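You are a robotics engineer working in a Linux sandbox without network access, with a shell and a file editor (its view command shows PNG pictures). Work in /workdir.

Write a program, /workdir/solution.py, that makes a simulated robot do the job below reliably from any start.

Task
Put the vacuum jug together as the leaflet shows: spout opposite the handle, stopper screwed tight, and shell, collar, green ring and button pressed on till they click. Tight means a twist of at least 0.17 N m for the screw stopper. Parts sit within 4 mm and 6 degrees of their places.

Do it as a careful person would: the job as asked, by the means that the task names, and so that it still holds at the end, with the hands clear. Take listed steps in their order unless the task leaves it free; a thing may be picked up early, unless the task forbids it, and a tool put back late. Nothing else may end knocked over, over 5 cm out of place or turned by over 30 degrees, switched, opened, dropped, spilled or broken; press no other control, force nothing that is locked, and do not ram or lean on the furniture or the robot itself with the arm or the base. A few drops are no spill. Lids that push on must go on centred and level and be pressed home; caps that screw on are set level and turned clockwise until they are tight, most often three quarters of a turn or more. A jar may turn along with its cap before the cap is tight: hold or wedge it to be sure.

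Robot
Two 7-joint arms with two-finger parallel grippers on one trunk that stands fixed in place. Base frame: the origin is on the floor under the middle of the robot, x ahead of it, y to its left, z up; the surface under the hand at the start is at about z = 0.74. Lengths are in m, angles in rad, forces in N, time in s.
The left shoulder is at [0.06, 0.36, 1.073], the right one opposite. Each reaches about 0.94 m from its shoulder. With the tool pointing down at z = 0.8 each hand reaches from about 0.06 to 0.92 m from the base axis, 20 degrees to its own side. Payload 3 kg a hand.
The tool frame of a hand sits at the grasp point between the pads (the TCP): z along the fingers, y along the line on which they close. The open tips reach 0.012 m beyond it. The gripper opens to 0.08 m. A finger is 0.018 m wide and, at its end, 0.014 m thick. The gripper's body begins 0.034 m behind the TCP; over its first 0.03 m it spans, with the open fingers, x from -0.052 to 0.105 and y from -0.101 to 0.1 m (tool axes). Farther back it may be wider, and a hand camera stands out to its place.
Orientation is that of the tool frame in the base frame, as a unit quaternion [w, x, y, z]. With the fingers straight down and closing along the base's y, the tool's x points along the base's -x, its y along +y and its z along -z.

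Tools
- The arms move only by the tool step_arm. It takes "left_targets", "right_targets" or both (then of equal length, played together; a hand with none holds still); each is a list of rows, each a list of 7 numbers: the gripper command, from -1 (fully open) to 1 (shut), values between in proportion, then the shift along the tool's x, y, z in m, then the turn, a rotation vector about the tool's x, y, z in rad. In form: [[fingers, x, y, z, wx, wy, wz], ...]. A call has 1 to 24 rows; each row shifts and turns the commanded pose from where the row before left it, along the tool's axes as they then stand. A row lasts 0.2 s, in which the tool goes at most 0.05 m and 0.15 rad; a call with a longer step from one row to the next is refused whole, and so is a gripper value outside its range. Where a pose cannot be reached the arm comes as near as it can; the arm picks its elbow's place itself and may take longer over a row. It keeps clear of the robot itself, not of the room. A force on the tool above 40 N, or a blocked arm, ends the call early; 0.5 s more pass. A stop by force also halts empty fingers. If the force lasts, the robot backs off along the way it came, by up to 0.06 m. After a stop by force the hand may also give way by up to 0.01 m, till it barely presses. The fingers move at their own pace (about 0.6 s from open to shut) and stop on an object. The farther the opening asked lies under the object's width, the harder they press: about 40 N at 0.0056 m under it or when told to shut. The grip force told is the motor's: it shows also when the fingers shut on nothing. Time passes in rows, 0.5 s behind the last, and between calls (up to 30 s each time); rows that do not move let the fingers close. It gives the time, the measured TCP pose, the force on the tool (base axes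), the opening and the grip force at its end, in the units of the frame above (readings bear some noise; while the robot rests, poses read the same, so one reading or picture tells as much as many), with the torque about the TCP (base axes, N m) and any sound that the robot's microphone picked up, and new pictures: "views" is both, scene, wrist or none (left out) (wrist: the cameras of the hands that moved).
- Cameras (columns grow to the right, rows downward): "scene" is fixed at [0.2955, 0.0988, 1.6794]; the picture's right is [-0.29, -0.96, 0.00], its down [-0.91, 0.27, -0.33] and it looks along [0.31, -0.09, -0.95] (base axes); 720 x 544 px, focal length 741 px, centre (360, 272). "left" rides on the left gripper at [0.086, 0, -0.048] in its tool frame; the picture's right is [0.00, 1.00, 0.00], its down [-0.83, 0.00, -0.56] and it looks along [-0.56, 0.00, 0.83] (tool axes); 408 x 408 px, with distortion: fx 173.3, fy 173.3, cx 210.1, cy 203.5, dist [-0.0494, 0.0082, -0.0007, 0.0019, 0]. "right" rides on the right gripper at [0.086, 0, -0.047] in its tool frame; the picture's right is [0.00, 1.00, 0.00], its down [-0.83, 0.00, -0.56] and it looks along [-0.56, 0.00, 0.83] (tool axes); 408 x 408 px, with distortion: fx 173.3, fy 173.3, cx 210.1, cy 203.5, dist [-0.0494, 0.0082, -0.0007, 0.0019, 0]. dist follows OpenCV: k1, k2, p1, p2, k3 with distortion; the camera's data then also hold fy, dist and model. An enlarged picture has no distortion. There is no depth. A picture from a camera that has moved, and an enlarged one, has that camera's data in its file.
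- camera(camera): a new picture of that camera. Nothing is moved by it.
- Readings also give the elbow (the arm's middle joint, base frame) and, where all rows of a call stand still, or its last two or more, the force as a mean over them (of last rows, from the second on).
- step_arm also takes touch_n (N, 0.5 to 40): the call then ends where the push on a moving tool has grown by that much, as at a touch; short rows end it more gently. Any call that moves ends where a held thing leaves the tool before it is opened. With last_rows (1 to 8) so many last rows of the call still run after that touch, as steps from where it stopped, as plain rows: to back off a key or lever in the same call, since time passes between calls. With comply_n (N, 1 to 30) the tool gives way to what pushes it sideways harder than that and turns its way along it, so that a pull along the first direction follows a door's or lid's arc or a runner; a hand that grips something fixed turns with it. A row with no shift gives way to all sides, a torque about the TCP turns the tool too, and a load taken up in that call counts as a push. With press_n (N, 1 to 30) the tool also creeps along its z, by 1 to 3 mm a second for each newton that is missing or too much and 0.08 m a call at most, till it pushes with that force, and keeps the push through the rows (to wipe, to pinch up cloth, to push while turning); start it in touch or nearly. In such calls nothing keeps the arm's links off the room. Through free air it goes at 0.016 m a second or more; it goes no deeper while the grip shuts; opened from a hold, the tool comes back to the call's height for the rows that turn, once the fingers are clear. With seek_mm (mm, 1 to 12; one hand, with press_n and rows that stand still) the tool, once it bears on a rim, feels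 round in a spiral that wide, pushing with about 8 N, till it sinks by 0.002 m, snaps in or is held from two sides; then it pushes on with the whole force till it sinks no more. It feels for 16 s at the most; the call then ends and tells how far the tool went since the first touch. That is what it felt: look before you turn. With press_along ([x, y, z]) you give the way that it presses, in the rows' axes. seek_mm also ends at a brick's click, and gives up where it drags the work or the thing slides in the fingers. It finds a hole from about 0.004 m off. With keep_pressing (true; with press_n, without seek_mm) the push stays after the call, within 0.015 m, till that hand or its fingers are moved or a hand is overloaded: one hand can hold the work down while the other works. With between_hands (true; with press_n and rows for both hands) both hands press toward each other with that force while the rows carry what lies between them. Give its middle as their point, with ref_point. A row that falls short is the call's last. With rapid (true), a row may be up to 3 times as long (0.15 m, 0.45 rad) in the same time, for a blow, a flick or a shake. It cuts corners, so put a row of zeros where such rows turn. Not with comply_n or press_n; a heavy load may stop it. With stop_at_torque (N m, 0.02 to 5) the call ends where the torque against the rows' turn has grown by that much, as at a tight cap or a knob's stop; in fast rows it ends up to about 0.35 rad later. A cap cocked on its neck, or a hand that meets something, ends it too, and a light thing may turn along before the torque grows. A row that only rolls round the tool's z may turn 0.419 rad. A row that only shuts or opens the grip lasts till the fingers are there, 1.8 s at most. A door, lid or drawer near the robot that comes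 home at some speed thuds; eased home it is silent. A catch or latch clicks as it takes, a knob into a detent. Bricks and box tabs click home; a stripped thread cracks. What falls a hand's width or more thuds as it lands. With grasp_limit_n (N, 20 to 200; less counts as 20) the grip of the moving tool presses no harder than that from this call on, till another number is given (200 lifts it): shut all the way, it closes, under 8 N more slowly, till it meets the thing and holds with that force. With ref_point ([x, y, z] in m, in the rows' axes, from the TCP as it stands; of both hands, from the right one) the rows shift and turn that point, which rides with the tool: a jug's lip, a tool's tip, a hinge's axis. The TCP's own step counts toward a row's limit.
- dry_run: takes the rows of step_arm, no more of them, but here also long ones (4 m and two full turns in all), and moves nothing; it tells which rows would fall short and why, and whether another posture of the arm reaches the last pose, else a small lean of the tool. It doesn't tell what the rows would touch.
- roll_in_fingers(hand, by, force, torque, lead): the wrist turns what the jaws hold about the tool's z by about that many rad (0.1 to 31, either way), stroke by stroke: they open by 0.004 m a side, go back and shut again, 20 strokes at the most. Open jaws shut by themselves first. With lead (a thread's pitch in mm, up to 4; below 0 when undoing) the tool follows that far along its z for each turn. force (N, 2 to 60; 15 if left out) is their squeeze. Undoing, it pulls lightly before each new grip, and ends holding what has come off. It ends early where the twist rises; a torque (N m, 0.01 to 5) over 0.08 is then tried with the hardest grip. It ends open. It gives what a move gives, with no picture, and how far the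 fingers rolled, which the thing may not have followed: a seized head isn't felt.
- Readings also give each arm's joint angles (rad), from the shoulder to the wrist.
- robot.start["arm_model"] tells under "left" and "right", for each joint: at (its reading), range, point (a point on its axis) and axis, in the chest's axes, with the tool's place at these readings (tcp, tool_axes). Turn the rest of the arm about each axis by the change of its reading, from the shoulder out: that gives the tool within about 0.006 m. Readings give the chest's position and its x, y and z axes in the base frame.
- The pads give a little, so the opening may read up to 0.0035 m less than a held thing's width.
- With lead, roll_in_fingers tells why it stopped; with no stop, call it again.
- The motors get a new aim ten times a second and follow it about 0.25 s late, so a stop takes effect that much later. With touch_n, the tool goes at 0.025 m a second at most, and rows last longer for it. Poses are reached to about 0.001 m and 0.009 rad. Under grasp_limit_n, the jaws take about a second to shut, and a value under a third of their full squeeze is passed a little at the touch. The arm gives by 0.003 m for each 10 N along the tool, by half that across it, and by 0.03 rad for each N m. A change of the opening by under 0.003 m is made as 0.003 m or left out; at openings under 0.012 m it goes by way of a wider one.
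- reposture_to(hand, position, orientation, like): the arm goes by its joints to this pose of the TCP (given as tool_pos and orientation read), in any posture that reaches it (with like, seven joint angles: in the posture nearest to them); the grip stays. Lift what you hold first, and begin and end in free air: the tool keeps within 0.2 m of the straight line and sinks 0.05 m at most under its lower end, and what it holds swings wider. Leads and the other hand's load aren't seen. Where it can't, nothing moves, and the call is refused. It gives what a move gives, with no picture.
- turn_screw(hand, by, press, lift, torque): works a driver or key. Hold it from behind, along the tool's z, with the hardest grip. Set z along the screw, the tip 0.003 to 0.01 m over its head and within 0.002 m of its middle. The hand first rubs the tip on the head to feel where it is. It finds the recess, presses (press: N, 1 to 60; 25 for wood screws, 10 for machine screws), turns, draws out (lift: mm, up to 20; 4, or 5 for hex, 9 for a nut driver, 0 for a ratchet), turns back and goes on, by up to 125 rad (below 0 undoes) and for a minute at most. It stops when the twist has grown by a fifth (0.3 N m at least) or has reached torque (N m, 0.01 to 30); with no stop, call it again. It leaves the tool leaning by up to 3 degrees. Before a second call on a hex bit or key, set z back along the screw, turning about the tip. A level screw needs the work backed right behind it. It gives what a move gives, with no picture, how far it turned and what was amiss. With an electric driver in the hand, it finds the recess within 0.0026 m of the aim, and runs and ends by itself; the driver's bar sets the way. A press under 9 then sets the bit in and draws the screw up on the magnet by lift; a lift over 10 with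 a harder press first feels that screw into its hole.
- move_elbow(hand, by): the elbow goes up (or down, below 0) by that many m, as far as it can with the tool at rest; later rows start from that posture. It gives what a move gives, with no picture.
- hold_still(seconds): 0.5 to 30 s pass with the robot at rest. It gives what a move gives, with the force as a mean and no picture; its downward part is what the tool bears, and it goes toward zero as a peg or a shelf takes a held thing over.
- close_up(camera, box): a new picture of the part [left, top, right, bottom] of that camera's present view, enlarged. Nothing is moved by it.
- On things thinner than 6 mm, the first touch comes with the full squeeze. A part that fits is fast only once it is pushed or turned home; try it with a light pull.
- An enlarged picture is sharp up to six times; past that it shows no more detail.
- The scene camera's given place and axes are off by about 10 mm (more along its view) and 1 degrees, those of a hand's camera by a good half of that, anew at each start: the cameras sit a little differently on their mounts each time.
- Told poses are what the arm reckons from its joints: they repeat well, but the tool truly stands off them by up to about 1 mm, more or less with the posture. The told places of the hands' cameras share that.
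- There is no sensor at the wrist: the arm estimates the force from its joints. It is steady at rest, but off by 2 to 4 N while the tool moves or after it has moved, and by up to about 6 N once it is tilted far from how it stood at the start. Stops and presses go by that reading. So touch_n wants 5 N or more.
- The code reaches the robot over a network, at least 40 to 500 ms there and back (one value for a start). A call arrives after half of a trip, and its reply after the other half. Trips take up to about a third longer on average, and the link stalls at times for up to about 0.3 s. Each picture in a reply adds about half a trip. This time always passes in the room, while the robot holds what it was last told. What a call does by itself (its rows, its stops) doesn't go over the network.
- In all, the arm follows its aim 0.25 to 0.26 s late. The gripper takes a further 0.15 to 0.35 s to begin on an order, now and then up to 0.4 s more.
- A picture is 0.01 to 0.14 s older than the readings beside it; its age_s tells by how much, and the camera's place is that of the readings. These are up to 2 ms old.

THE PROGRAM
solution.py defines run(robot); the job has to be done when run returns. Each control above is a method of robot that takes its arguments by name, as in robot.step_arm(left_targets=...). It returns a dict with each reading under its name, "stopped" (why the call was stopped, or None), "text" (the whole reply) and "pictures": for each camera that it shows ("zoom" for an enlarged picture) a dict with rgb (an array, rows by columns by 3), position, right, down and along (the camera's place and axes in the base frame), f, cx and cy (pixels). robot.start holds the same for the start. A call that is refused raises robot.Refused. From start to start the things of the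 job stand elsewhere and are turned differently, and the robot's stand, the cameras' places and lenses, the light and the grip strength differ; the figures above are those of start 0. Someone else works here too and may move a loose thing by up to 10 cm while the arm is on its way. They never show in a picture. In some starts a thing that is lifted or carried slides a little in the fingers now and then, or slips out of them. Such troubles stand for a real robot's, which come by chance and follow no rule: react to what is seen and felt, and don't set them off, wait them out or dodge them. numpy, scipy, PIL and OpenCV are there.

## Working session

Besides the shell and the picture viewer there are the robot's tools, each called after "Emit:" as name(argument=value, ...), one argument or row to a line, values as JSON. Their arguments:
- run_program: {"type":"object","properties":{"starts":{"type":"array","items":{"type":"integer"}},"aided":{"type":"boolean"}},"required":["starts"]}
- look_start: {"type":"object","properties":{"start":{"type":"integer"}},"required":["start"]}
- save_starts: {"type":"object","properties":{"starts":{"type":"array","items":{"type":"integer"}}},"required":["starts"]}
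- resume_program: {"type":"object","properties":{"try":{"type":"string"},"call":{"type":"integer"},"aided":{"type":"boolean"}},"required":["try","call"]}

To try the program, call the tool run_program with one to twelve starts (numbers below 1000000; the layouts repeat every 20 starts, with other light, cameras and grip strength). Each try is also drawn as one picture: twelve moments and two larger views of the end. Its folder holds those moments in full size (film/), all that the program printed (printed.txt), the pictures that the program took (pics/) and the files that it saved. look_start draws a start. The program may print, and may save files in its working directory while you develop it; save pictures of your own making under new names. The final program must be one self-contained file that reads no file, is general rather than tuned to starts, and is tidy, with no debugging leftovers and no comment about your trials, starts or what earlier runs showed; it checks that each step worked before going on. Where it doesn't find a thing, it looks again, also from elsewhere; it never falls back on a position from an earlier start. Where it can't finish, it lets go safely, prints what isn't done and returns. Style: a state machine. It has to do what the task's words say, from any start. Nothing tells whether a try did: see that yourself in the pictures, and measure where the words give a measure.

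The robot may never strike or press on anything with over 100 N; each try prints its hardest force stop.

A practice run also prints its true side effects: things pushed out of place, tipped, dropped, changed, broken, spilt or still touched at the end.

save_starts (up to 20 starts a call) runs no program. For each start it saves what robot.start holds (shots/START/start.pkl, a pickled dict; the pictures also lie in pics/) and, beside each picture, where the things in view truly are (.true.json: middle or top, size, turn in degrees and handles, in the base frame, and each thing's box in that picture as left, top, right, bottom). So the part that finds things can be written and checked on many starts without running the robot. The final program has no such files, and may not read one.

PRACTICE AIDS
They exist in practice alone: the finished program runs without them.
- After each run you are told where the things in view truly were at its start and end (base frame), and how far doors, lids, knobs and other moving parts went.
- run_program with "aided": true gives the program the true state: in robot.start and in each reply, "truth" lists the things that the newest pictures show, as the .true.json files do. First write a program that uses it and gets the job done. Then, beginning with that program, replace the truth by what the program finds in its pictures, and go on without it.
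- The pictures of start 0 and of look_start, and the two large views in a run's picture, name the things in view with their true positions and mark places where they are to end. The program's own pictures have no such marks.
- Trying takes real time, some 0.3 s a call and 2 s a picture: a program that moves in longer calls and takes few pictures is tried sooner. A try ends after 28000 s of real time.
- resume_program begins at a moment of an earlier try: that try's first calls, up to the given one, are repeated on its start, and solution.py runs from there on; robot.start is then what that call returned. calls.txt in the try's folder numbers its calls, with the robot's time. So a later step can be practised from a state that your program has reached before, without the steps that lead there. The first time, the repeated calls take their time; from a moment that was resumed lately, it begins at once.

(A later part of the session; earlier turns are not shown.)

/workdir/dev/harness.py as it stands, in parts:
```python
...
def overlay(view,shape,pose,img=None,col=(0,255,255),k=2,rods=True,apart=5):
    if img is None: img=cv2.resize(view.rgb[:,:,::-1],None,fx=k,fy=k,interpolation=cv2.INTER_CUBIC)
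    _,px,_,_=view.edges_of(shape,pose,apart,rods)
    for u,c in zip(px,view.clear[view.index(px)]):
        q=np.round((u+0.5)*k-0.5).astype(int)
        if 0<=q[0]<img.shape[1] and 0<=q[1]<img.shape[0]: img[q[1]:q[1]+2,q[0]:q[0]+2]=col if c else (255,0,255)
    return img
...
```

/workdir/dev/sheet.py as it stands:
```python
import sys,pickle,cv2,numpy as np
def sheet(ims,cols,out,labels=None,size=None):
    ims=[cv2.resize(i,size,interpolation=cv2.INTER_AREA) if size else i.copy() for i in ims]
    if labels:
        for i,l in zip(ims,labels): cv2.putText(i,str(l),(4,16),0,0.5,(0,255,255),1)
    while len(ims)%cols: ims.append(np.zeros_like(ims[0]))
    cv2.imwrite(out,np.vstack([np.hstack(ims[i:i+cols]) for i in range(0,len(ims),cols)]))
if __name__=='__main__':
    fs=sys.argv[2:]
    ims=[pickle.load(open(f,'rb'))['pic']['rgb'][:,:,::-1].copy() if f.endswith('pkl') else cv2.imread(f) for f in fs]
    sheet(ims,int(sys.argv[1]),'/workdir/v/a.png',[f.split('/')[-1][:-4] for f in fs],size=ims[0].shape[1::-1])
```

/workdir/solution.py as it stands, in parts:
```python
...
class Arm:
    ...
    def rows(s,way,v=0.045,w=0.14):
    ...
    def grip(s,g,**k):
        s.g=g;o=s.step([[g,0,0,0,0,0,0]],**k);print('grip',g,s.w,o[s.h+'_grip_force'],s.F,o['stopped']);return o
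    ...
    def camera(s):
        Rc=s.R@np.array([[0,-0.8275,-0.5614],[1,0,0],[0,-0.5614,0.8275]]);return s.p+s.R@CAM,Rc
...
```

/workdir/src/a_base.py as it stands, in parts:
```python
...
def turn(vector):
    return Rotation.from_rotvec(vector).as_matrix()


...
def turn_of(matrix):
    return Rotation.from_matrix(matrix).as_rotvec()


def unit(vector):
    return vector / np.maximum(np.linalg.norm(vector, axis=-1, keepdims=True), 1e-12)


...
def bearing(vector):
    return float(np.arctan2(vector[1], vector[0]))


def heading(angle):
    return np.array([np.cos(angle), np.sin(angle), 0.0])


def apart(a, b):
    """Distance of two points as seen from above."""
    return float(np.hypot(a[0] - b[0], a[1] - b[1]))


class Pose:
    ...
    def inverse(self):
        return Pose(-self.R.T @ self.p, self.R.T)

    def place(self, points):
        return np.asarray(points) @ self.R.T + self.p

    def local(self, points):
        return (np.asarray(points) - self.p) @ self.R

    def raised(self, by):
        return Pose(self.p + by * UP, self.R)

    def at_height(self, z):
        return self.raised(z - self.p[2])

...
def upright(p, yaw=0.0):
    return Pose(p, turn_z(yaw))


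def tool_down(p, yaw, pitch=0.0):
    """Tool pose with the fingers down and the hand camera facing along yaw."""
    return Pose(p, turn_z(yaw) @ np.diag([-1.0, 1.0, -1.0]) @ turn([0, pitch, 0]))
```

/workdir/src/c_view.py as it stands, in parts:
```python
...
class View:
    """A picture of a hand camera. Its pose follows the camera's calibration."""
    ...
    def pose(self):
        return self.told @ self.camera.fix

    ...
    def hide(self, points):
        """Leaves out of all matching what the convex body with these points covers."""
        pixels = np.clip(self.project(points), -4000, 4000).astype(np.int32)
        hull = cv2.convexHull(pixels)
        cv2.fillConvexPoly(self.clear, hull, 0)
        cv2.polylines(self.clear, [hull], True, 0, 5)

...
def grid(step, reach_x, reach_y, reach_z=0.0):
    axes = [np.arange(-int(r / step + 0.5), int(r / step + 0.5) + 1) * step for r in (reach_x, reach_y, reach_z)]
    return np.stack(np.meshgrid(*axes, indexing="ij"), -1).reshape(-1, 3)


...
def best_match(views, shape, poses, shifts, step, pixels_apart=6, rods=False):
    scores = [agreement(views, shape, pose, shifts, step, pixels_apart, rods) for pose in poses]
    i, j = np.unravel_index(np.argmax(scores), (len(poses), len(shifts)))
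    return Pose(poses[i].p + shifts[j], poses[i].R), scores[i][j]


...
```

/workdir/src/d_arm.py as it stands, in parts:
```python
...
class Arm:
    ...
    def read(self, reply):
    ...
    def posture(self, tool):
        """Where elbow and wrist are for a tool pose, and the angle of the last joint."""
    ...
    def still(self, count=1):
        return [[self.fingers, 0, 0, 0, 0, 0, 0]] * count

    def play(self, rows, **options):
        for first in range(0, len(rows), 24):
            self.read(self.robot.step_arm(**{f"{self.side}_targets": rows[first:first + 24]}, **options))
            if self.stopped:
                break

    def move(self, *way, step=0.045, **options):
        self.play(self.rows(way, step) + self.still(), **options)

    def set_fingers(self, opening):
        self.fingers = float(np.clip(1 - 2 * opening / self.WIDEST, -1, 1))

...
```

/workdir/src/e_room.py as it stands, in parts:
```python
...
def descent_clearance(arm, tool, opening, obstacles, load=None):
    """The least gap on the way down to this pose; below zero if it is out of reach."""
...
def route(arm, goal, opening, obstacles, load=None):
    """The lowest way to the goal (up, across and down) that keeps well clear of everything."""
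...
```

```bash
cd /workdir; cat > dev/exp1.py <<'E'

# ---------------------------------------------------------------- experiment
import pickle, base64, time
np.set_printoptions(suppress=True, precision=2, linewidth=170)
NAMES={'jug foot':'foot','liner cushion':'cushion','mirrored flask liner':'liner','neck seal':'seal','tea leaf basket':'basket','steel jug shell':'shell','spout collar':'collar','screw stopper':'stopper','marker ring':'ring','pouring button':'button'}
GZ=dict(cushion=.019,liner=.157,shell=.1675,seal=.0195,collar=.036,basket=.084,stopper=.034,ring=.0145,button=.0225)
GW=dict(cushion=.0432,liner=.044,shell=.052,seal=.0492,collar=.06,basket=.008,stopper=.0512,ring=.047,button=.028)
SEAT=dict(foot=0,cushion=5,liner=21,shell=17,seal=179,collar=171,basket=143,stopper=200,ring=236,button=235)
ENTRY=dict(cushion=6,liner=13,shell=17,seal=6,collar=22,basket=75,stopper=25,ring=8,button=9)
ONTO=dict(cushion='foot',liner='foot',shell='liner',seal='liner',collar='shell',basket='collar',stopper='collar',ring='stopper',button='stopper')
def true_pose(name,t):
    a=np.radians(t['yaw']);c=np.array(t['centre'])
    if name=='shell' and t['tilt']>45:
        ax=heading(a-np.pi/2);h=-heading(a)*np.cos(0.49)-UP*np.sin(0.49);mid=c-0.0245*h;mid[2]=0.7925
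        return Pose(mid-0.084*ax,np.column_stack([-h,np.cross(ax,-h),ax]))
    c=c+heading(a)*{'shell':0.0245,'collar':-0.01}.get(name,0);c[2]=t['foot_top_z'][0]
    return upright(c,a)
def box_cloud(pose,size,sp=0.012):
    ax=[np.linspace(-s/2,s/2,int(s/sp)+2) for s in size];g=np.stack(np.meshgrid(*ax,indexing='ij'),-1).reshape(-1,3)
    return pose.place(g[(np.abs(g)>np.array(size)/2-1e-6).any(1)&(g[:,2]>-size[2]/2+1e-6)])
def true_fixtures(things):
    out=[]
    for t in things:
        if t['name']=='jug leaflet':
            a=np.radians(t['yaw']);w=heading(a);b=heading(a+np.pi/2);c=np.array(t['centre']);c[2]=0.74;f=c-0.097*b
            out.append(np.array([f+u*w+v*(0.134*b+0.265*UP) for u in np.linspace(-.21,.21,36) for v in np.linspace(0,1,25)]))
        elif 'board' in t['name']:
            c=np.array(t['centre']);c[2]=0.825
            out.append(box_cloud(upright(c),(0.09,0.32,0.17),0.015))
    return np.vstack(out) if out else np.zeros((0,3))
class Spy:
    def __init__(s,robot):
        s.robot=robot;s.start=robot.start;s.truth={};s.n=0;s.note(robot.start);s.Refused=robot.Refused;s.last=None
    def note(s,o):
        for t in o.get('truth',[]) or []: s.truth[t['name'] if 'board' not in t['name'] else t['name']+str(round(t['centre'][0],2))]=t
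    def __getattr__(s,k):
        def call(**a):
            s.n+=1;o=getattr(s.robot,k)(**a);s.note(o)
            if 'pictures' in o and o['pictures']: s.last=o['pictures']
            odd=[l for l in o['text'].split('\n') if not l.startswith(('left_','right_','chest','t:','left ','right '))]
            if k not in('close_up','camera') and (odd or o['stopped']): print('     #',s.n,k,o['stopped'],odd)
            return o
        return call
def mm(v): return (np.asarray(v)*1e3).round(2)
def doubt(xy,z,tilt=0.0,spin=0.0): return np.array([xy,xy,z,tilt,tilt,spin])
class Job:
    def __init__(s,robot):
        s.r=robot;s.arms=[Arm(robot,'left'),Arm(robot,'right')];s.parts={};s.fitted=['foot'];s.held=None;s.log=[]
    def look(s,arm,name,pose,margin,tag):
        sh=SHAPES[name];pts=pose.place(sh.hull)
        if name in('liner','shell') and 'top' in tag: pts=pose.place(sh.hull[sh.hull[:,2]>0.11])
        v=arm.look(np.vstack([pts+margin*d for d in np.vstack([np.eye(3),-np.eye(3)])]))
        s.log.append(dict(tag=tag,name=name,pic=s.r.last['zoom'],hand=arm.side,opening=arm.opening,pose=(pose.p,pose.R),fix=(arm.camera.fix.p,arm.camera.fix.R),mount=(arm.camera.mount.p,arm.camera.mount.R),held=s.held and (s.held[0],s.held[1].p,s.held[1].R),call=s.r.n))
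        if s.held and s.held[0]!=name: v.hide((arm.pose@s.held[1]).place(SHAPES[s.held[0]].hull))
        return v
    def obstacles(s,*skip):
        return np.vstack([s.fixtures]+[p.place(SHAPES[k].cloud) for k,p in s.parts.items() if k not in skip and not (s.held and k==s.held[0])])
    def load(s): return s.held and s.held[1].place(SHAPES[s.held[0]].cloud)
    def travel(s,arm,goal):
        op=(1-arm.fingers)*0.04 if not s.held else arm.opening
        arm.move(*route(arm,goal,op,s.obstacles(),s.load()))
        if np.linalg.norm(arm.pose.p-goal.p)>0.003: print('   travel err',mm(arm.pose.p-goal.p),arm.stopped)
    def vantage(s,arm,top,R,back,height):
        op=(1-arm.fingers)*0.04 if not s.held else arm.opening
        O=s.obstacles();ahead=unit((-R[:,0])*[1,1,0])
        for b in (back,(back+0.086)/2,0.086):
            for h in np.arange(height,0.4,0.02):
                tool=Pose(top-b*ahead+h*UP-R@arm.camera.mount.p,R)
                if descent_clearance(arm,tool,op,O,s.load())>0.015: return tool
    def calibrate(s,arm):
        foot,sh=s.parts['foot'],SHAPES['foot'];views=[];mounts=[]
        az=bearing(foot.p-arm.shoulder)
        for roll,back,h in [(1.6,.086,.12),(0.2,.24,.2),(0.2,0,.12),(0.2,.086,.36),(-1.4,.086,.12),(-2.9,.086,.12),(-2.9,0,.3)]:
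            tool=s.vantage(arm,foot.p+.034*UP,tool_down([0,0,0],az+arm.sign*roll).R,back,h)
            if tool is None: continue
            s.travel(arm,tool);told=Pose(arm.pose.p-arm.bias,arm.pose.R)
            views.append(s.look(arm,'foot',foot,0.012,'cal'));mounts.append(told.inverse()@views[-1].told)
        seen=[best_match([v],sh,[foot],grid(0.002,0.016,0.016,0.008),0.002,12)[0] for v in views]
        x=np.r_[np.zeros(6),foot.p[:2]]
        for d in (doubt(.01,.01,.02),doubt(.002,.001,.003)):
            res=[fit([v],sh,p,d) for v,p in zip(views,seen)]
            rays=[v.pose.local(p.place(sh.middle)) for v,(p,q) in zip(views,res)]
            def misfit(x):
                fx=Pose(x[:3],turn(x[3:6]));out=[x[:3]/0.006,x[3:6]/0.012]
                for v,r in zip(views,rays):
                    e=(v.told@fx).local([x[6],x[7],TABLE_Z+sh.middle[2]])-r;u=unit(r)
                    out.append((e-0.93*(e@u)*u)/0.0002)
                return np.concatenate(out)
            sol=least_squares(misfit,x,x_scale=1e-3,loss='soft_l1');x=sol.x
            arm.camera.fix=Pose(x[:3],turn(x[3:6]));foot=upright([x[6],x[7],TABLE_Z]);seen=[foot]*len(views)
            print('cal',arm.side,len(views),mm(x),'rms',np.sqrt(np.mean(sol.fun[6:]**2)).round(2),np.round([q for p,q in res],2))
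        print('   foot vs truth',mm(foot.p-s.parts['foot'].p),'mount',mm(np.mean([m.p for m in mounts],0)),mm(arm.camera.mount.p))
        arm.camera.mount=Pose(np.mean([m.p for m in mounts],0),Rotation.from_matrix([m.R for m in mounts]).mean().as_matrix())
        s.parts['foot']=foot;arm.calibrated=True
    def use(s,arm):
        for o in s.arms:
            park=tool_down([0.3,o.sign*0.56,1.15],o.sign*0.5)
            if o is not arm and apart(o.pose.p,park.p)>0.05: s.travel(o,park)
        if not arm.calibrated: s.calibrate(arm)
    def sight(s,arm,name,R,reach=0.006):
        sh=SHAPES[name];pose=s.parts[name]
        s.travel(arm,s.vantage(arm,pose.p+sh.height*UP,R,0,0.1))
        v=s.look(arm,name,pose,reach,'top')
        st=best_match([v],sh,[pose],grid(0.001,reach,reach),0.001,12)[0]
        rods=name in('shell','collar') and name not in s.fitted
        p,q=fit([v],sh,st,doubt(.003,.0007,0,0.05*rods),rods=rods)
        print('   top',name,mm(p.p-pose.p),'q %.2f'%q,'h %.3f'%(v.pose.p[2]-pose.p[2]-sh.height))
        s.parts[name]=p;return v
    def settle(s,arm,goal,tol=0.0003,tries=4):
        for i in range(tries):
            arm.move(goal)
            if np.linalg.norm((arm.pose.p-goal.p)[:2])<tol: break
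    def pick(s,arm,name,yaws=np.arange(36)*np.pi/18,force=40):
        sh=SHAPES[name];O=s.obstacles(name);op=min(GW[name]+0.014,0.08);P=s.parts[name]
        def score(y):
            t=tool_down(P.p+GZ[name]*UP,y);return descent_clearance(arm,t,op,O)-0.002*abs(arm.posture(t)[2]+0.3)
        yaw=max(yaws,key=score);R=tool_down([0,0,0],yaw).R
        print('pick',name,arm.side,'yaw %.2f gap %.3f'%(yaw,score(yaw)),'call',s.r.n)
        arm.set_fingers(op)
        if s.r.truth: s.parts[name]=true_pose(name,[t for k,t in s.r.truth.items() if NAMES.get(k)==name][0])
        v1=s.sight(arm,name,R);P=s.parts[name]
        s.travel(arm,Pose(P.p+(sh.height+0.035)*UP,R))
        v2=s.look(arm,name,P,0.004,'top2');rods=name in('shell','collar')
        P2,q=fit([v1,v2],sh,P,doubt(.002,.002,0,0.03*rods),rods=rods)
        print('   both',mm(P2.p-P.p),'z',mm(P2.p[2]-.74),'q %.2f'%q);P=P2
        goal=Pose([P.p[0],P.p[1],TABLE_Z+GZ[name]],R)
        arm.move(goal.raised(0.004),step=0.015);s.settle(arm,goal,0.0005,2)
        arm.grip(0,grasp_limit_n=force)
        v=s.look(arm,name,P,0.003,'top3');x=R[:,0]
        H,q=fit([v],sh,P,doubt(.0005,.0005,0.01,0.03*rods),rods=rods)
        print('   closed w %.4f'%arm.opening,'F',arm.force,'moved(tool)',mm((H.p-P.p)@R),'tilt',mm(turn_of(H.R@P.R.T)@R),'q %.2f'%q)
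        s.held=(name,arm.pose.inverse()@H);print('   held',mm(s.held[1].p))
        arm.move(arm.pose.raised(0.04),step=0.02);s.inhand(arm)
    def inhand(s,arm,tag='top_hand'):
        name,h=s.held;sh=SHAPES[name];v=s.look(arm,name,arm.pose@h,0.003,tag);P=arm.pose@h;rods=name in('shell','collar')
        H,q=fit([v],sh,P,doubt(.0005,.0005,0.02,0.03*rods),rods=rods)
        c=sh.height*UP*0.9
        print('   inhand',mm((H.place(c)-P.place(c))@arm.pose.R),'tilt',mm(turn_of(H.R@P.R.T)@arm.pose.R),'q %.2f'%q,'w %.4f'%arm.opening,'F',arm.force)
        s.held=(name,arm.pose.inverse()@H);return v
    def tool_for(s,p,yaw):
        h=s.held[1];R=tool_down([0,0,0],yaw).R;part=R@h.R
        level=turn(np.cross(part[:,2],UP));R=level@R
        return Pose(p-R@h.p,R)
    def place_yaw(s,arm,p,yaws=np.arange(24)*np.pi/12):
        O=s.obstacles(*s.fitted);name=s.held[0]
        def score(y):
            t=s.tool_for(p,y);return descent_clearance(arm,t,GW[name]+0.008,O)-0.002*abs(arm.posture(t)[2]+0.3)
        return max(yaws,key=score)
    def over(s,arm,yaws=np.arange(24)*np.pi/12):
        name=s.held[0];z=TABLE_Z+SEAT[name]*MM;on=ONTO[name]
        yaw=s.place_yaw(arm,s.parts['foot'].at_height(z).p,yaws)
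        v1=s.sight(arm,on,tool_down([0,0,0],yaw).R,0.004);T=s.parts[on]
        hover=T.at_height(z+(ENTRY[name]+20)*MM).p
        s.travel(arm,s.tool_for(hover,yaw))
        v2=s.look(arm,on,T,0.003,'top_hover');T2,q=fit([v1,v2],SHAPES[on],T,doubt(.002,.002))
        print('   hover',on,mm(T2.p-T.p),'z',mm(T2.p[2]-.74),'q %.2f'%q,'yaw %.2f'%yaw);s.parts[on]=T2
        s.inhand(arm)
        return T2.at_height(z).p,yaw
    def creep(s,arm,p,yaw,z0,fmax,dz=0.002,zmin=-0.015,**k):
        s.settle(arm,s.tool_for(p+(z0+.002)*UP,yaw));s.settle(arm,s.tool_for(p+z0*UP,yaw));F0=arm.force.copy();z=z0;out=[]
        while z>zmin:
            arm.play([[arm.fingers,*(-dz*UP@arm.pose.R).tolist(),0,0,0]],**k);z-=dz
            P=arm.pose@s.held[1];out.append('%.1f:%.1f'%((P.p[2]-p[2])*1e3,arm.force[2]-F0[2]))
            if arm.force[2]-F0[2]>fmax or arm.stopped: break
        print('   creep',' '.join(out),'xy',mm(P.p-p)[:2],'F',arm.force-F0,'w %.4f'%arm.opening)
    def release(s,arm,gap=0.008,up=0.05):
        name,h=s.held;P=arm.pose@h
        arm.grip(min(GW[name]+gap,0.08));s.held=None
        s.parts[name]=upright(P.p,P.yaw)
        arm.play([[arm.fingers,0,0,-up/3,0,0,0]]*3)
        return name
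    def tru(s,*names):
        for k,t in s.r.truth.items():
            if NAMES.get(k) in names: print('   T',NAMES[k],mm(true_pose(NAMES[k],t).p-s.parts['foot'].p),'yaw',t['yaw'],'tilt',t['tilt'],t['foot_top_z'])
    def survey(s):
        L,A=s.arms
        for x,dy,pitch in [(0.36,0.115,-0.05),(0.59,0.115,0.3),(0.59,-0.115,0.3),(0.36,-0.115,-0.05)][1:]:
            rl=L.rows([tool_down([x,0.165+dy,1.1],0,pitch)]);rr=A.rows([tool_down([x,-0.185+dy,1.1],0,pitch)])
            n=max(len(rl),len(rr))+1
            o=s.r.step_arm(left_targets=rl+L.still(n-len(rl)),right_targets=rr+A.still(n-len(rr)),views='wrist');L.read(o);A.read(o)
        s.parts={NAMES[k]:true_pose(NAMES[k],t) for k,t in s.r.truth.items() if k in NAMES};s.fixtures=true_fixtures(s.r.truth.values())
    def save(s,tag):
        pk=lambda P:(P.p,P.R)
        pickle.dump(dict(n=s.r.n,parts={k:pk(p) for k,p in s.parts.items()},fitted=s.fitted,held=s.held and (s.held[0],pk(s.held[1])),truth=s.r.truth,
            arms=[(pk(a.camera.fix),pk(a.camera.mount),a.calibrated,a.fingers,a.bias) for a in s.arms]),open(f'state_{tag}.pkl','wb'));print('== state',tag,'call',s.r.n)
    def dump(s): pickle.dump(s.log,open('log.pkl','wb'))
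def resume(robot,state,start):
    st=pickle.load(open(state,'rb'));r=Spy(robot);r.truth=st['truth'];r.n=st['n']
    r.start=dict(robot.hold_still(seconds=0.5));r.n+=1;r.start['pictures']=pickle.load(open(f'/workdir/shots/{start%20}/start.pkl','rb'))['pictures']
    J=Job(r);J.parts={k:Pose(*p) for k,p in st['parts'].items()};J.fitted=st['fitted'];J.held=st['held'] and (st['held'][0],Pose(*st['held'][1]));J.fixtures=true_fixtures(r.truth.values())
    for a,(f,m,c,g,b) in zip(J.arms,st['arms']): a.camera.fix=Pose(*f);a.camera.mount=Pose(*m);a.calibrated=c;a.fingers=g;a.bias=b;a.read(r.start)
    return J
E
cat > dev/mk.py <<'E'
import sys,glob,os
src='\n'.join(open(f).read().rstrip('\n')+'\n' for f in sorted(glob.glob('/workdir/src/[a-z]_*.py')) if os.path.basename(f)[0]<=sys.argv[1])
open('/workdir/solution.py','w').write(src+''.join('\n'+open(f).read() for f in sys.argv[2:]))
E
cat > dev/r1.py <<'E'
def run(robot):
    J=Job(Spy(robot))
    try:
        J.survey();L,A=J.arms
        arm=A if J.parts['cushion'].p[1]<-0.1 else L
        J.use(arm);J.pick(arm,'cushion',force=20);p,yaw=J.over(arm);J.creep(arm,p,yaw,0.008,5);J.fitted.append(J.release(arm,0.006))
        J.use(L);J.sight(L,'cushion',L.pose.R if arm is L else tool_down([0,0,0],0).R);J.tru('cushion','foot');J.save('cushion')
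        J.pick(L,'liner');p,yaw=J.over(L);J.creep(L,p,yaw,0.004,5);J.fitted.append(J.release(L))
        J.sight(L,'liner',tool_down([0,0,0],yaw).R);print('liner off',mm(J.parts['liner'].p-J.parts['foot'].p));J.tru('liner');J.save('liner')
    finally: J.dump()
E
python3 dev/mk.py e dev/exp1.py dev/r1.py; python3 -c "import solution"
```

```text
(no output)
```

Emit:
run_program(
  starts=[1,5,6],
  aided=true,
)

```text
start 1: the program ran to its end; ended at 127 s after 74 calls; force stops 0; side effects: none; picture: runs/011_start1/film.png
truly, at the start (base frame, m): jug foot middle [0.324, -0.055, 0.757], turned 61.0 degrees; liner cushion middle [0.53, 0.083, 0.748], turned 151.0 degrees; mirrored flask liner middle [0.599, 0.24, 0.822], turned -15.0 degrees; neck seal middle [0.575, -0.079, 0.747], turned 168.0 degrees; tea leaf basket middle [0.416, -0.197, 0.781], turned 159.0 degrees; steel jug shell middle [0.371, 0.163, 0.781], turned 72.0 degrees; spout collar middle [0.472, -0.087, 0.763], turned -145.0 degrees; screw stopper middle [0.304, -0.266, 0.762], turned 76.0 degrees; marker ring middle [0.452, 0.013, 0.745], turned 79.0 degrees; pouring button middle [0.569, -0.283, 0.751], turned 155.0 degrees; oval serving board middle [0.568, -0.51, 0.832], turned -90.0 degrees; jug leaflet middle [0.794, -0.012, 0.873], turned -89.0 degrees; oval serving board middle [0.626, -0.51, 0.832], turned -90.0 degrees; oval serving board middle [0.684, -0.51, 0.832], turned -90.0 degrees; oval serving board middle [0.742, -0.51, 0.832], turned -90.0 degrees; board holder middle [0.654, -0.51, 0.777], turned -90.0 degrees
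truly, at the end (base frame, m): jug foot middle [0.323, -0.055, 0.757], turned 61.0 degrees; liner cushion middle [0.323, -0.054, 0.753], turned -56.0 degrees; mirrored flask liner middle [0.323, -0.055, 0.843], turned -61.0 degrees; neck seal middle [0.575, -0.079, 0.747], turned 168.0 degrees; tea leaf basket middle [0.416, -0.197, 0.781], turned 159.0 degrees; steel jug shell middle [0.371, 0.163, 0.781], turned 72.0 degrees; spout collar middle [0.472, -0.087, 0.763], turned -145.0 degrees; screw stopper middle [0.304, -0.266, 0.762], turned 76.0 degrees; marker ring middle [0.452, 0.013, 0.745], turned 79.0 degrees; pouring button middle [0.569, -0.283, 0.751], turned 155.0 degrees; oval serving board middle [0.568, -0.51, 0.832], turned -90.0 degrees
cal left 7 [ -0.47  -2.22   6.71  -0.16  -7.29  -4.46 324.04 -55.28] rms 1.1 [0.84 0.65 0.45 0.83 0.8  0.83 0.49]
cal left 7 [ -0.35  -1.52   7.77   3.22  -8.08  -5.95 323.76 -55.17] rms 0.33 [0.85 0.72 0.88 0.83 0.81 0.83 0.91]
   foot vs truth [-0.24 -0.17  0.  ] mount [ 85.85  -0.11 -48.29] [ 86.7   -0.43 -48.4 ]
pick cushion left yaw 2.79 gap 0.021 call 18
   top cushion [-1.21  0.33 -0.39] q 0.98 h 0.132
   both [-0.02 -0.    0.31] z -0.08 q 0.60
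   closed w 0.0410 F [-2.2 -2.3  2.3] moved(tool) [-0.68 -0.13  0.24] tilt [-10.33 -10.32   0.01] q 0.46
   held [-0.46 -0.53 19.45]
   inhand [-0.6   0.18  0.36] tilt [  0.35 -11.36  -0.01] q 0.47 w 0.0410 F [-0.1 -1.5 -1.6]
   top foot [-0.03 -0.26 -0.16] q 0.87 h 0.092
   hover foot [-0.02 -0.01 -0.09] z -0.24 q 0.75 yaw 5.50
   inhand [-0.25  0.24  0.15] tilt [-4.48  0.41 -0.09] q 0.22 w 0.0406 F [-1.1 -2.2  1.1]
   creep 5.8:1.6 4.0:2.8 3.9:7.1 xy [-0.18 -0.06] F [-2.2  3.5  7.1] w 0.0406
   top cushion [-1.09  1.17 -0.61] q 0.46 h 0.093
   T foot [-0.71  0.44  0.24] yaw 61.0 tilt 0 [0.74, 0.774]
   T cushion [-0.71  1.44  5.24] yaw -56.0 tilt 0 [0.745, 0.761]
== state cushion call 46
pick liner left yaw 5.76 gap 0.030 call 46
   top liner [-0.66  0.2  -0.2 ] q 0.49 h 0.091
   both [-0.03 -0.07  0.06] z -0.14 q 0.47
   closed w 0.0425 F [-0.2 -3.   0.2] moved(tool) [-0.15  0.17  0.08] tilt [0.56 1.9  0.  ] q 0.60
   held [ -0.93  -0.05 157.3 ]
   inhand [ 0.24 -0.02 -0.11] tilt [-0.18  0.16 -0.  ] q 0.60 w 0.0425 F [ 0.2 -2.4 -2.4]
   top foot [-0.82  1.14 -0.5 ] q 0.82 h 0.233
   hover foot [-0.02 -0.09  1.36] z 0.61 q 0.68 yaw 4.97
   inhand [ 0.   -0.    0.04] tilt [-0.99  2.33  0.  ] q 0.63 w 0.0425 F [ 0.3  0.7 -0.2]
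   creep 2.3:-0.2 -0.2:2.8 -0.3:4.9 -0.7:9.5 xy [-0.5  -0.85] F [-1.9 -0.1  9.5] w 0.0425
   top liner [ 0.48 -0.31  0.25] q 0.47 h 0.093
liner off [-0.02 -1.15 19.95]
   T liner [ 0.12 -0.62 20.39] yaw -61.0 tilt 0 [0.761, 0.925]
== state liner call 74

start 5: the program ran to its end; ended at 97 s after 73 calls; force stops 0; side effects: none; picture: runs/011_start5/film.png
truly, at the start (base frame, m): jug foot middle [0.491, 0.087, 0.757], turned 1.0 degrees; liner cushion middle [0.622, 0.073, 0.748], turned 16.0 degrees; mirrored flask liner middle [0.518, 0.235, 0.822], turned 73.0 degrees; neck seal middle [0.365, 0.09, 0.747], turned -3.0 degrees; tea leaf basket middle [0.39, -0.106, 0.781], turned -142.0 degrees; steel jug shell middle [0.352, 0.226, 0.781], turned 108.0 degrees; spout collar middle [0.547, -0.042, 0.763], turned -179.0 degrees; screw stopper middle [0.449, -0.221, 0.762], turned 120.0 degrees; marker ring middle [0.301, -0.122, 0.745], turned -171.0 degrees; pouring button middle [0.381, 0.026, 0.751], turned 70.0 degrees; oval serving board middle [0.626, -0.46, 0.832], turned -90.0 degrees; jug leaflet middle [0.82, 0.029, 0.873], turned -75.0 degrees; oval serving board middle [0.684, -0.46, 0.832], turned -90.0 degrees; oval serving board middle [0.568, -0.46, 0.832], turned -90.0 degrees; oval serving board middle [0.742, -0.46, 0.832], turned -90.0 degrees; board holder middle [0.654, -0.46, 0.777], turned -90.0 degrees
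truly, at the end (base frame, m): jug foot middle [0.491, 0.087, 0.757], turned 1.0 degrees; liner cushion middle [0.492, 0.086, 0.753], turned -65.0 degrees; mirrored flask liner middle [0.493, 0.087, 0.843], turned 58.0 degrees; neck seal middle [0.365, 0.09, 0.747], turned -3.0 degrees; tea leaf basket middle [0.39, -0.106, 0.781], turned -142.0 degrees; steel jug shell middle [0.352, 0.226, 0.781], turned 108.0 degrees; spout collar middle [0.547, -0.042, 0.763], turned -179.0 degrees; screw stopper middle [0.449, -0.221, 0.762], turned 120.0 degrees; marker ring middle [0.301, -0.122, 0.745], turned -171.0 degrees; pouring button middle [0.381, 0.026, 0.751], turned 70.0 degrees; jug leaflet middle [0.82, 0.029, 0.873], turned -75.0 degrees; oval serving board middle [0.568, -0.46, 0.832], turned -90.0 degrees
cal left 7 [ -0.46  -0.79  12.73   0.73   0.65   2.6  490.78  86.76] rms 2.65 [0.39 0.39 0.45 0.51 0.4  0.4  0.55]
cal left 7 [ -0.75  -0.56  12.66   1.75   1.84   2.65 490.82  86.69] rms 1.4 [0.48 0.31 0.45 0.86 0.33 0.38 0.96]
   foot vs truth [-0.18 -0.31  0.  ] mount [ 85.74  -0.27 -48.31] [ 86.6  -0.4 -48. ]
pick cushion left yaw 0.35 gap 0.016 call 18
   top cushion [-1.24 -0.83 -0.03] q 0.55 h 0.149
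   both [0.01 0.01 0.16] z 0.13 q 0.36
   closed w 0.0411 F [-0.4 -2.3  2.6] moved(tool) [-0.07  0.1  -0.08] tilt [ 0.5   0.08 -0.  ] q 0.14
   held [-0.16  0.19 18.43]
   inhand [0.08 0.13 0.01] tilt [-1.43  0.95  0.  ] q 0.06 w 0.0411 F [ 0.8 -1.5  0.7]
   top foot [ 0.77 -0.14  1.07] q 0.38 h 0.089
   hover foot [-0.2  -0.25  0.48] z 1.56 q 0.35 yaw 5.24
   inhand [-0.1  -0.07  0.03] tilt [-1.38 -1.55 -0.01] q 0.11 w 0.0411 F [ 0.6 -3.8 -0.5]
   creep 5.8:0.7 5.3:4.6 4.2:6.4 xy [0.02 0.44] F [-2.2  2.3  6.4] w 0.0411
   top cushion [-0.81 -0.79  0.37] q 0.95 h 0.089
   T foot [-0.38  0.7  -1.56] yaw 1.0 tilt 0 [0.74, 0.774]
   T cushion [ 0.62 -0.3   3.44] yaw -65.0 tilt 0 [0.745, 0.761]
== state cushion call 45
pick liner left yaw 5.76 gap 0.030 call 45
   top liner [-1.86  0.56  1.05] q 0.36 h 0.090
   both [ 0.25 -0.1  -0.19] z 0.85 q 0.35
   closed w 0.0428 F [ 0.2 -1.3  0.1] moved(tool) [-0.45  0.02  0.09] tilt [-3.05  1.04 -0.  ] q 0.40
   held [ -0.6   -0.16 156.66]
   inhand [ 0.05  0.02 -0.01] tilt [ 0.18 -1.06 -0.  ] q 0.40 w 0.0428 F [ 0.4 -1.6 -2.3]
   top foot [-1.13  0.59  2.12] q 0.80 h 0.229
   hover foot [ 0.01 -0.07  0.58] z 4.25 q 0.79 yaw 5.50
   inhand [-0.12  0.05  0.04] tilt [ 0.02  4.97 -0.02] q 0.39 w 0.0428 F [-0.3 -0.8  0.1]
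   creep 2.5:0.1 1.0:1.3 0.6:5.5 xy [1.02 0.35] F [ 0.  -0.1  5.5] w 0.0428
   top liner [-0.67 -0.39  1.03] q 0.30 h 0.088
liner off [ 0.35 -0.05 18.39]
   T liner [ 2.74  0.18 16.75] yaw 58.0 tilt 0 [0.761, 0.925]
== state liner call 73

start 6: the program crashed; ended at 37 s after 18 calls; force stops 0; side effects: none; picture: runs/011_start6/film.png
truly, at the start (base frame, m): jug foot middle [0.61, 0.05, 0.757], turned -64.0 degrees; liner cushion middle [0.751, -0.043, 0.748], turned -40.0 degrees; mirrored flask liner middle [0.652, 0.24, 0.822], turned 75.0 degrees; neck seal middle [0.429, 0.039, 0.747], turned -102.0 degrees; tea leaf basket middle [0.598, -0.243, 0.781], turned -118.0 degrees; steel jug shell middle [0.486, 0.23, 0.781], turned 161.0 degrees; spout collar middle [0.422, -0.082, 0.763], turned -68.0 degrees; screw stopper middle [0.516, -0.223, 0.762], turned -95.0 degrees; marker ring middle [0.716, -0.126, 0.745], turned 154.0 degrees; pouring button middle [0.626, -0.182, 0.751], turned -119.0 degrees; oval serving board middle [0.718, -0.46, 0.832], turned -90.0 degrees; oval serving board middle [0.776, -0.46, 0.832], turned -90.0 degrees; oval serving board middle [0.834, -0.46, 0.832], turned -90.0 degrees; board holder middle [0.804, -0.46, 0.777], turned -90.0 degrees; oval serving board middle [0.892, -0.46, 0.832], turned -90.0 degrees; jug leaflet middle [0.909, -0.035, 0.873], turned -91.0 degrees
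truly, at the end (base frame, m): jug foot middle [0.61, 0.05, 0.757], turned -64.0 degrees; liner cushion middle [0.751, -0.043, 0.748], turned -40.0 degrees; mirrored flask liner middle [0.652, 0.24, 0.822], turned 75.0 degrees; neck seal middle [0.429, 0.039, 0.747], turned -102.0 degrees; tea leaf basket middle [0.598, -0.243, 0.781], turned -118.0 degrees; steel jug shell middle [0.486, 0.23, 0.781], turned 161.0 degrees; spout collar middle [0.422, -0.082, 0.763], turned -68.0 degrees; screw stopper middle [0.516, -0.223, 0.762], turned -95.0 degrees; marker ring middle [0.716, -0.126, 0.745], turned 154.0 degrees; pouring button middle [0.626, -0.182, 0.751], turned -119.0 degrees; jug leaflet middle [0.909, -0.035, 0.873], turned -91.0 degrees
cal left 7 [  2.41   3.43   0.84   4.5    6.21   1.99 611.19  51.9 ] rms 1.41 [0.73 0.67 0.42 0.49 0.7  0.73 0.49]
cal left 7 [  2.76   3.55   1.35   4.99   4.79   3.36 611.22  51.63] rms 0.41 [0.78 0.68 0.79 0.82 0.79 0.74 0.89]
   foot vs truth [1.22 1.63 0.  ] mount [ 85.72  -0.06 -48.3 ] [ 85.3    0.07 -48.33]
pick cushion left yaw 5.41 gap -1.000 call 18
Traceback (most recent call last):
  File "solution.py", line 794, in run
    J.use(arm);J.pick(arm,'cushion',force=20);p,yaw=J.over(arm);J.creep(arm,p,yaw,0.008,5);J.fitted.append(J.release(arm,0.006))
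               ~~~~~~^^^^^^^^^^^^^^^^^^^^^^^^
  File "solution.py", line 716, in pick
    v1=s.sight(arm,name,R);P=s.parts[name]
  File "solution.py", line 697, in sight
    s.travel(arm,s.vantage(arm,pose.p+sh.height*UP,R,0,0.1))
    ~~~~~~~~^^^^^^^^^^^^^^^^^^^^^^^^^^^^^^^^^^^^^^^^^^^^^^^^
  File "solution.py", line 656, in travel
    arm.move(*route(arm,goal,op,s.obstacles(),s.load()))
              ~~~~~^^^^^^^^^^^^^^^^^^^^^^^^^^^^^^^^^^^^
  File "solution.py", line 585, in route
    for height in np.arange(max(start.p[2], goal.p[2]), 1.32, 0.03):
                                            ^^^^^^
AttributeError: 'NoneType' object has no attribute 'p'
```

```bash
cd /workdir; cat >> dev/harness.py <<'E'
class LogCam:
    def __init__(s,e): s.fix=Pose(*e['fix']);s.mount=Pose(*e['mount'])
def logview(e,cam=None): return View(e['pic'],cam or LogCam(e),e['opening'])
def loadlog(run): return pickle.load(open(glob.glob(f'/workdir/runs/{run}*/log.pkl')[0],'rb'))
E
cat > dev/show.py <<'E'
from harness import *
L=loadlog(sys.argv[1]);idx=eval('np.r_['+sys.argv[2]+']');ims=[];lab=[];ov=len(sys.argv)<5 or sys.argv[4]!='raw'
for i in idx:
    if i>=len(L): break
    e=L[i];v=logview(e)
    ims.append(overlay(v,SHAPES[e['name']],Pose(*e['pose']),k=1,apart=14) if ov else v.rgb[:,:,::-1].copy());lab.append(f"{i} {e['tag']} {e['name']} c{e['call']}")
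sheet(ims,int(sys.argv[3]),'/workdir/v/a.png',lab);print(len(L))
E
cd dev; python3 show.py 011_start5 0,2,3,7:20 4
```

```text
23
```

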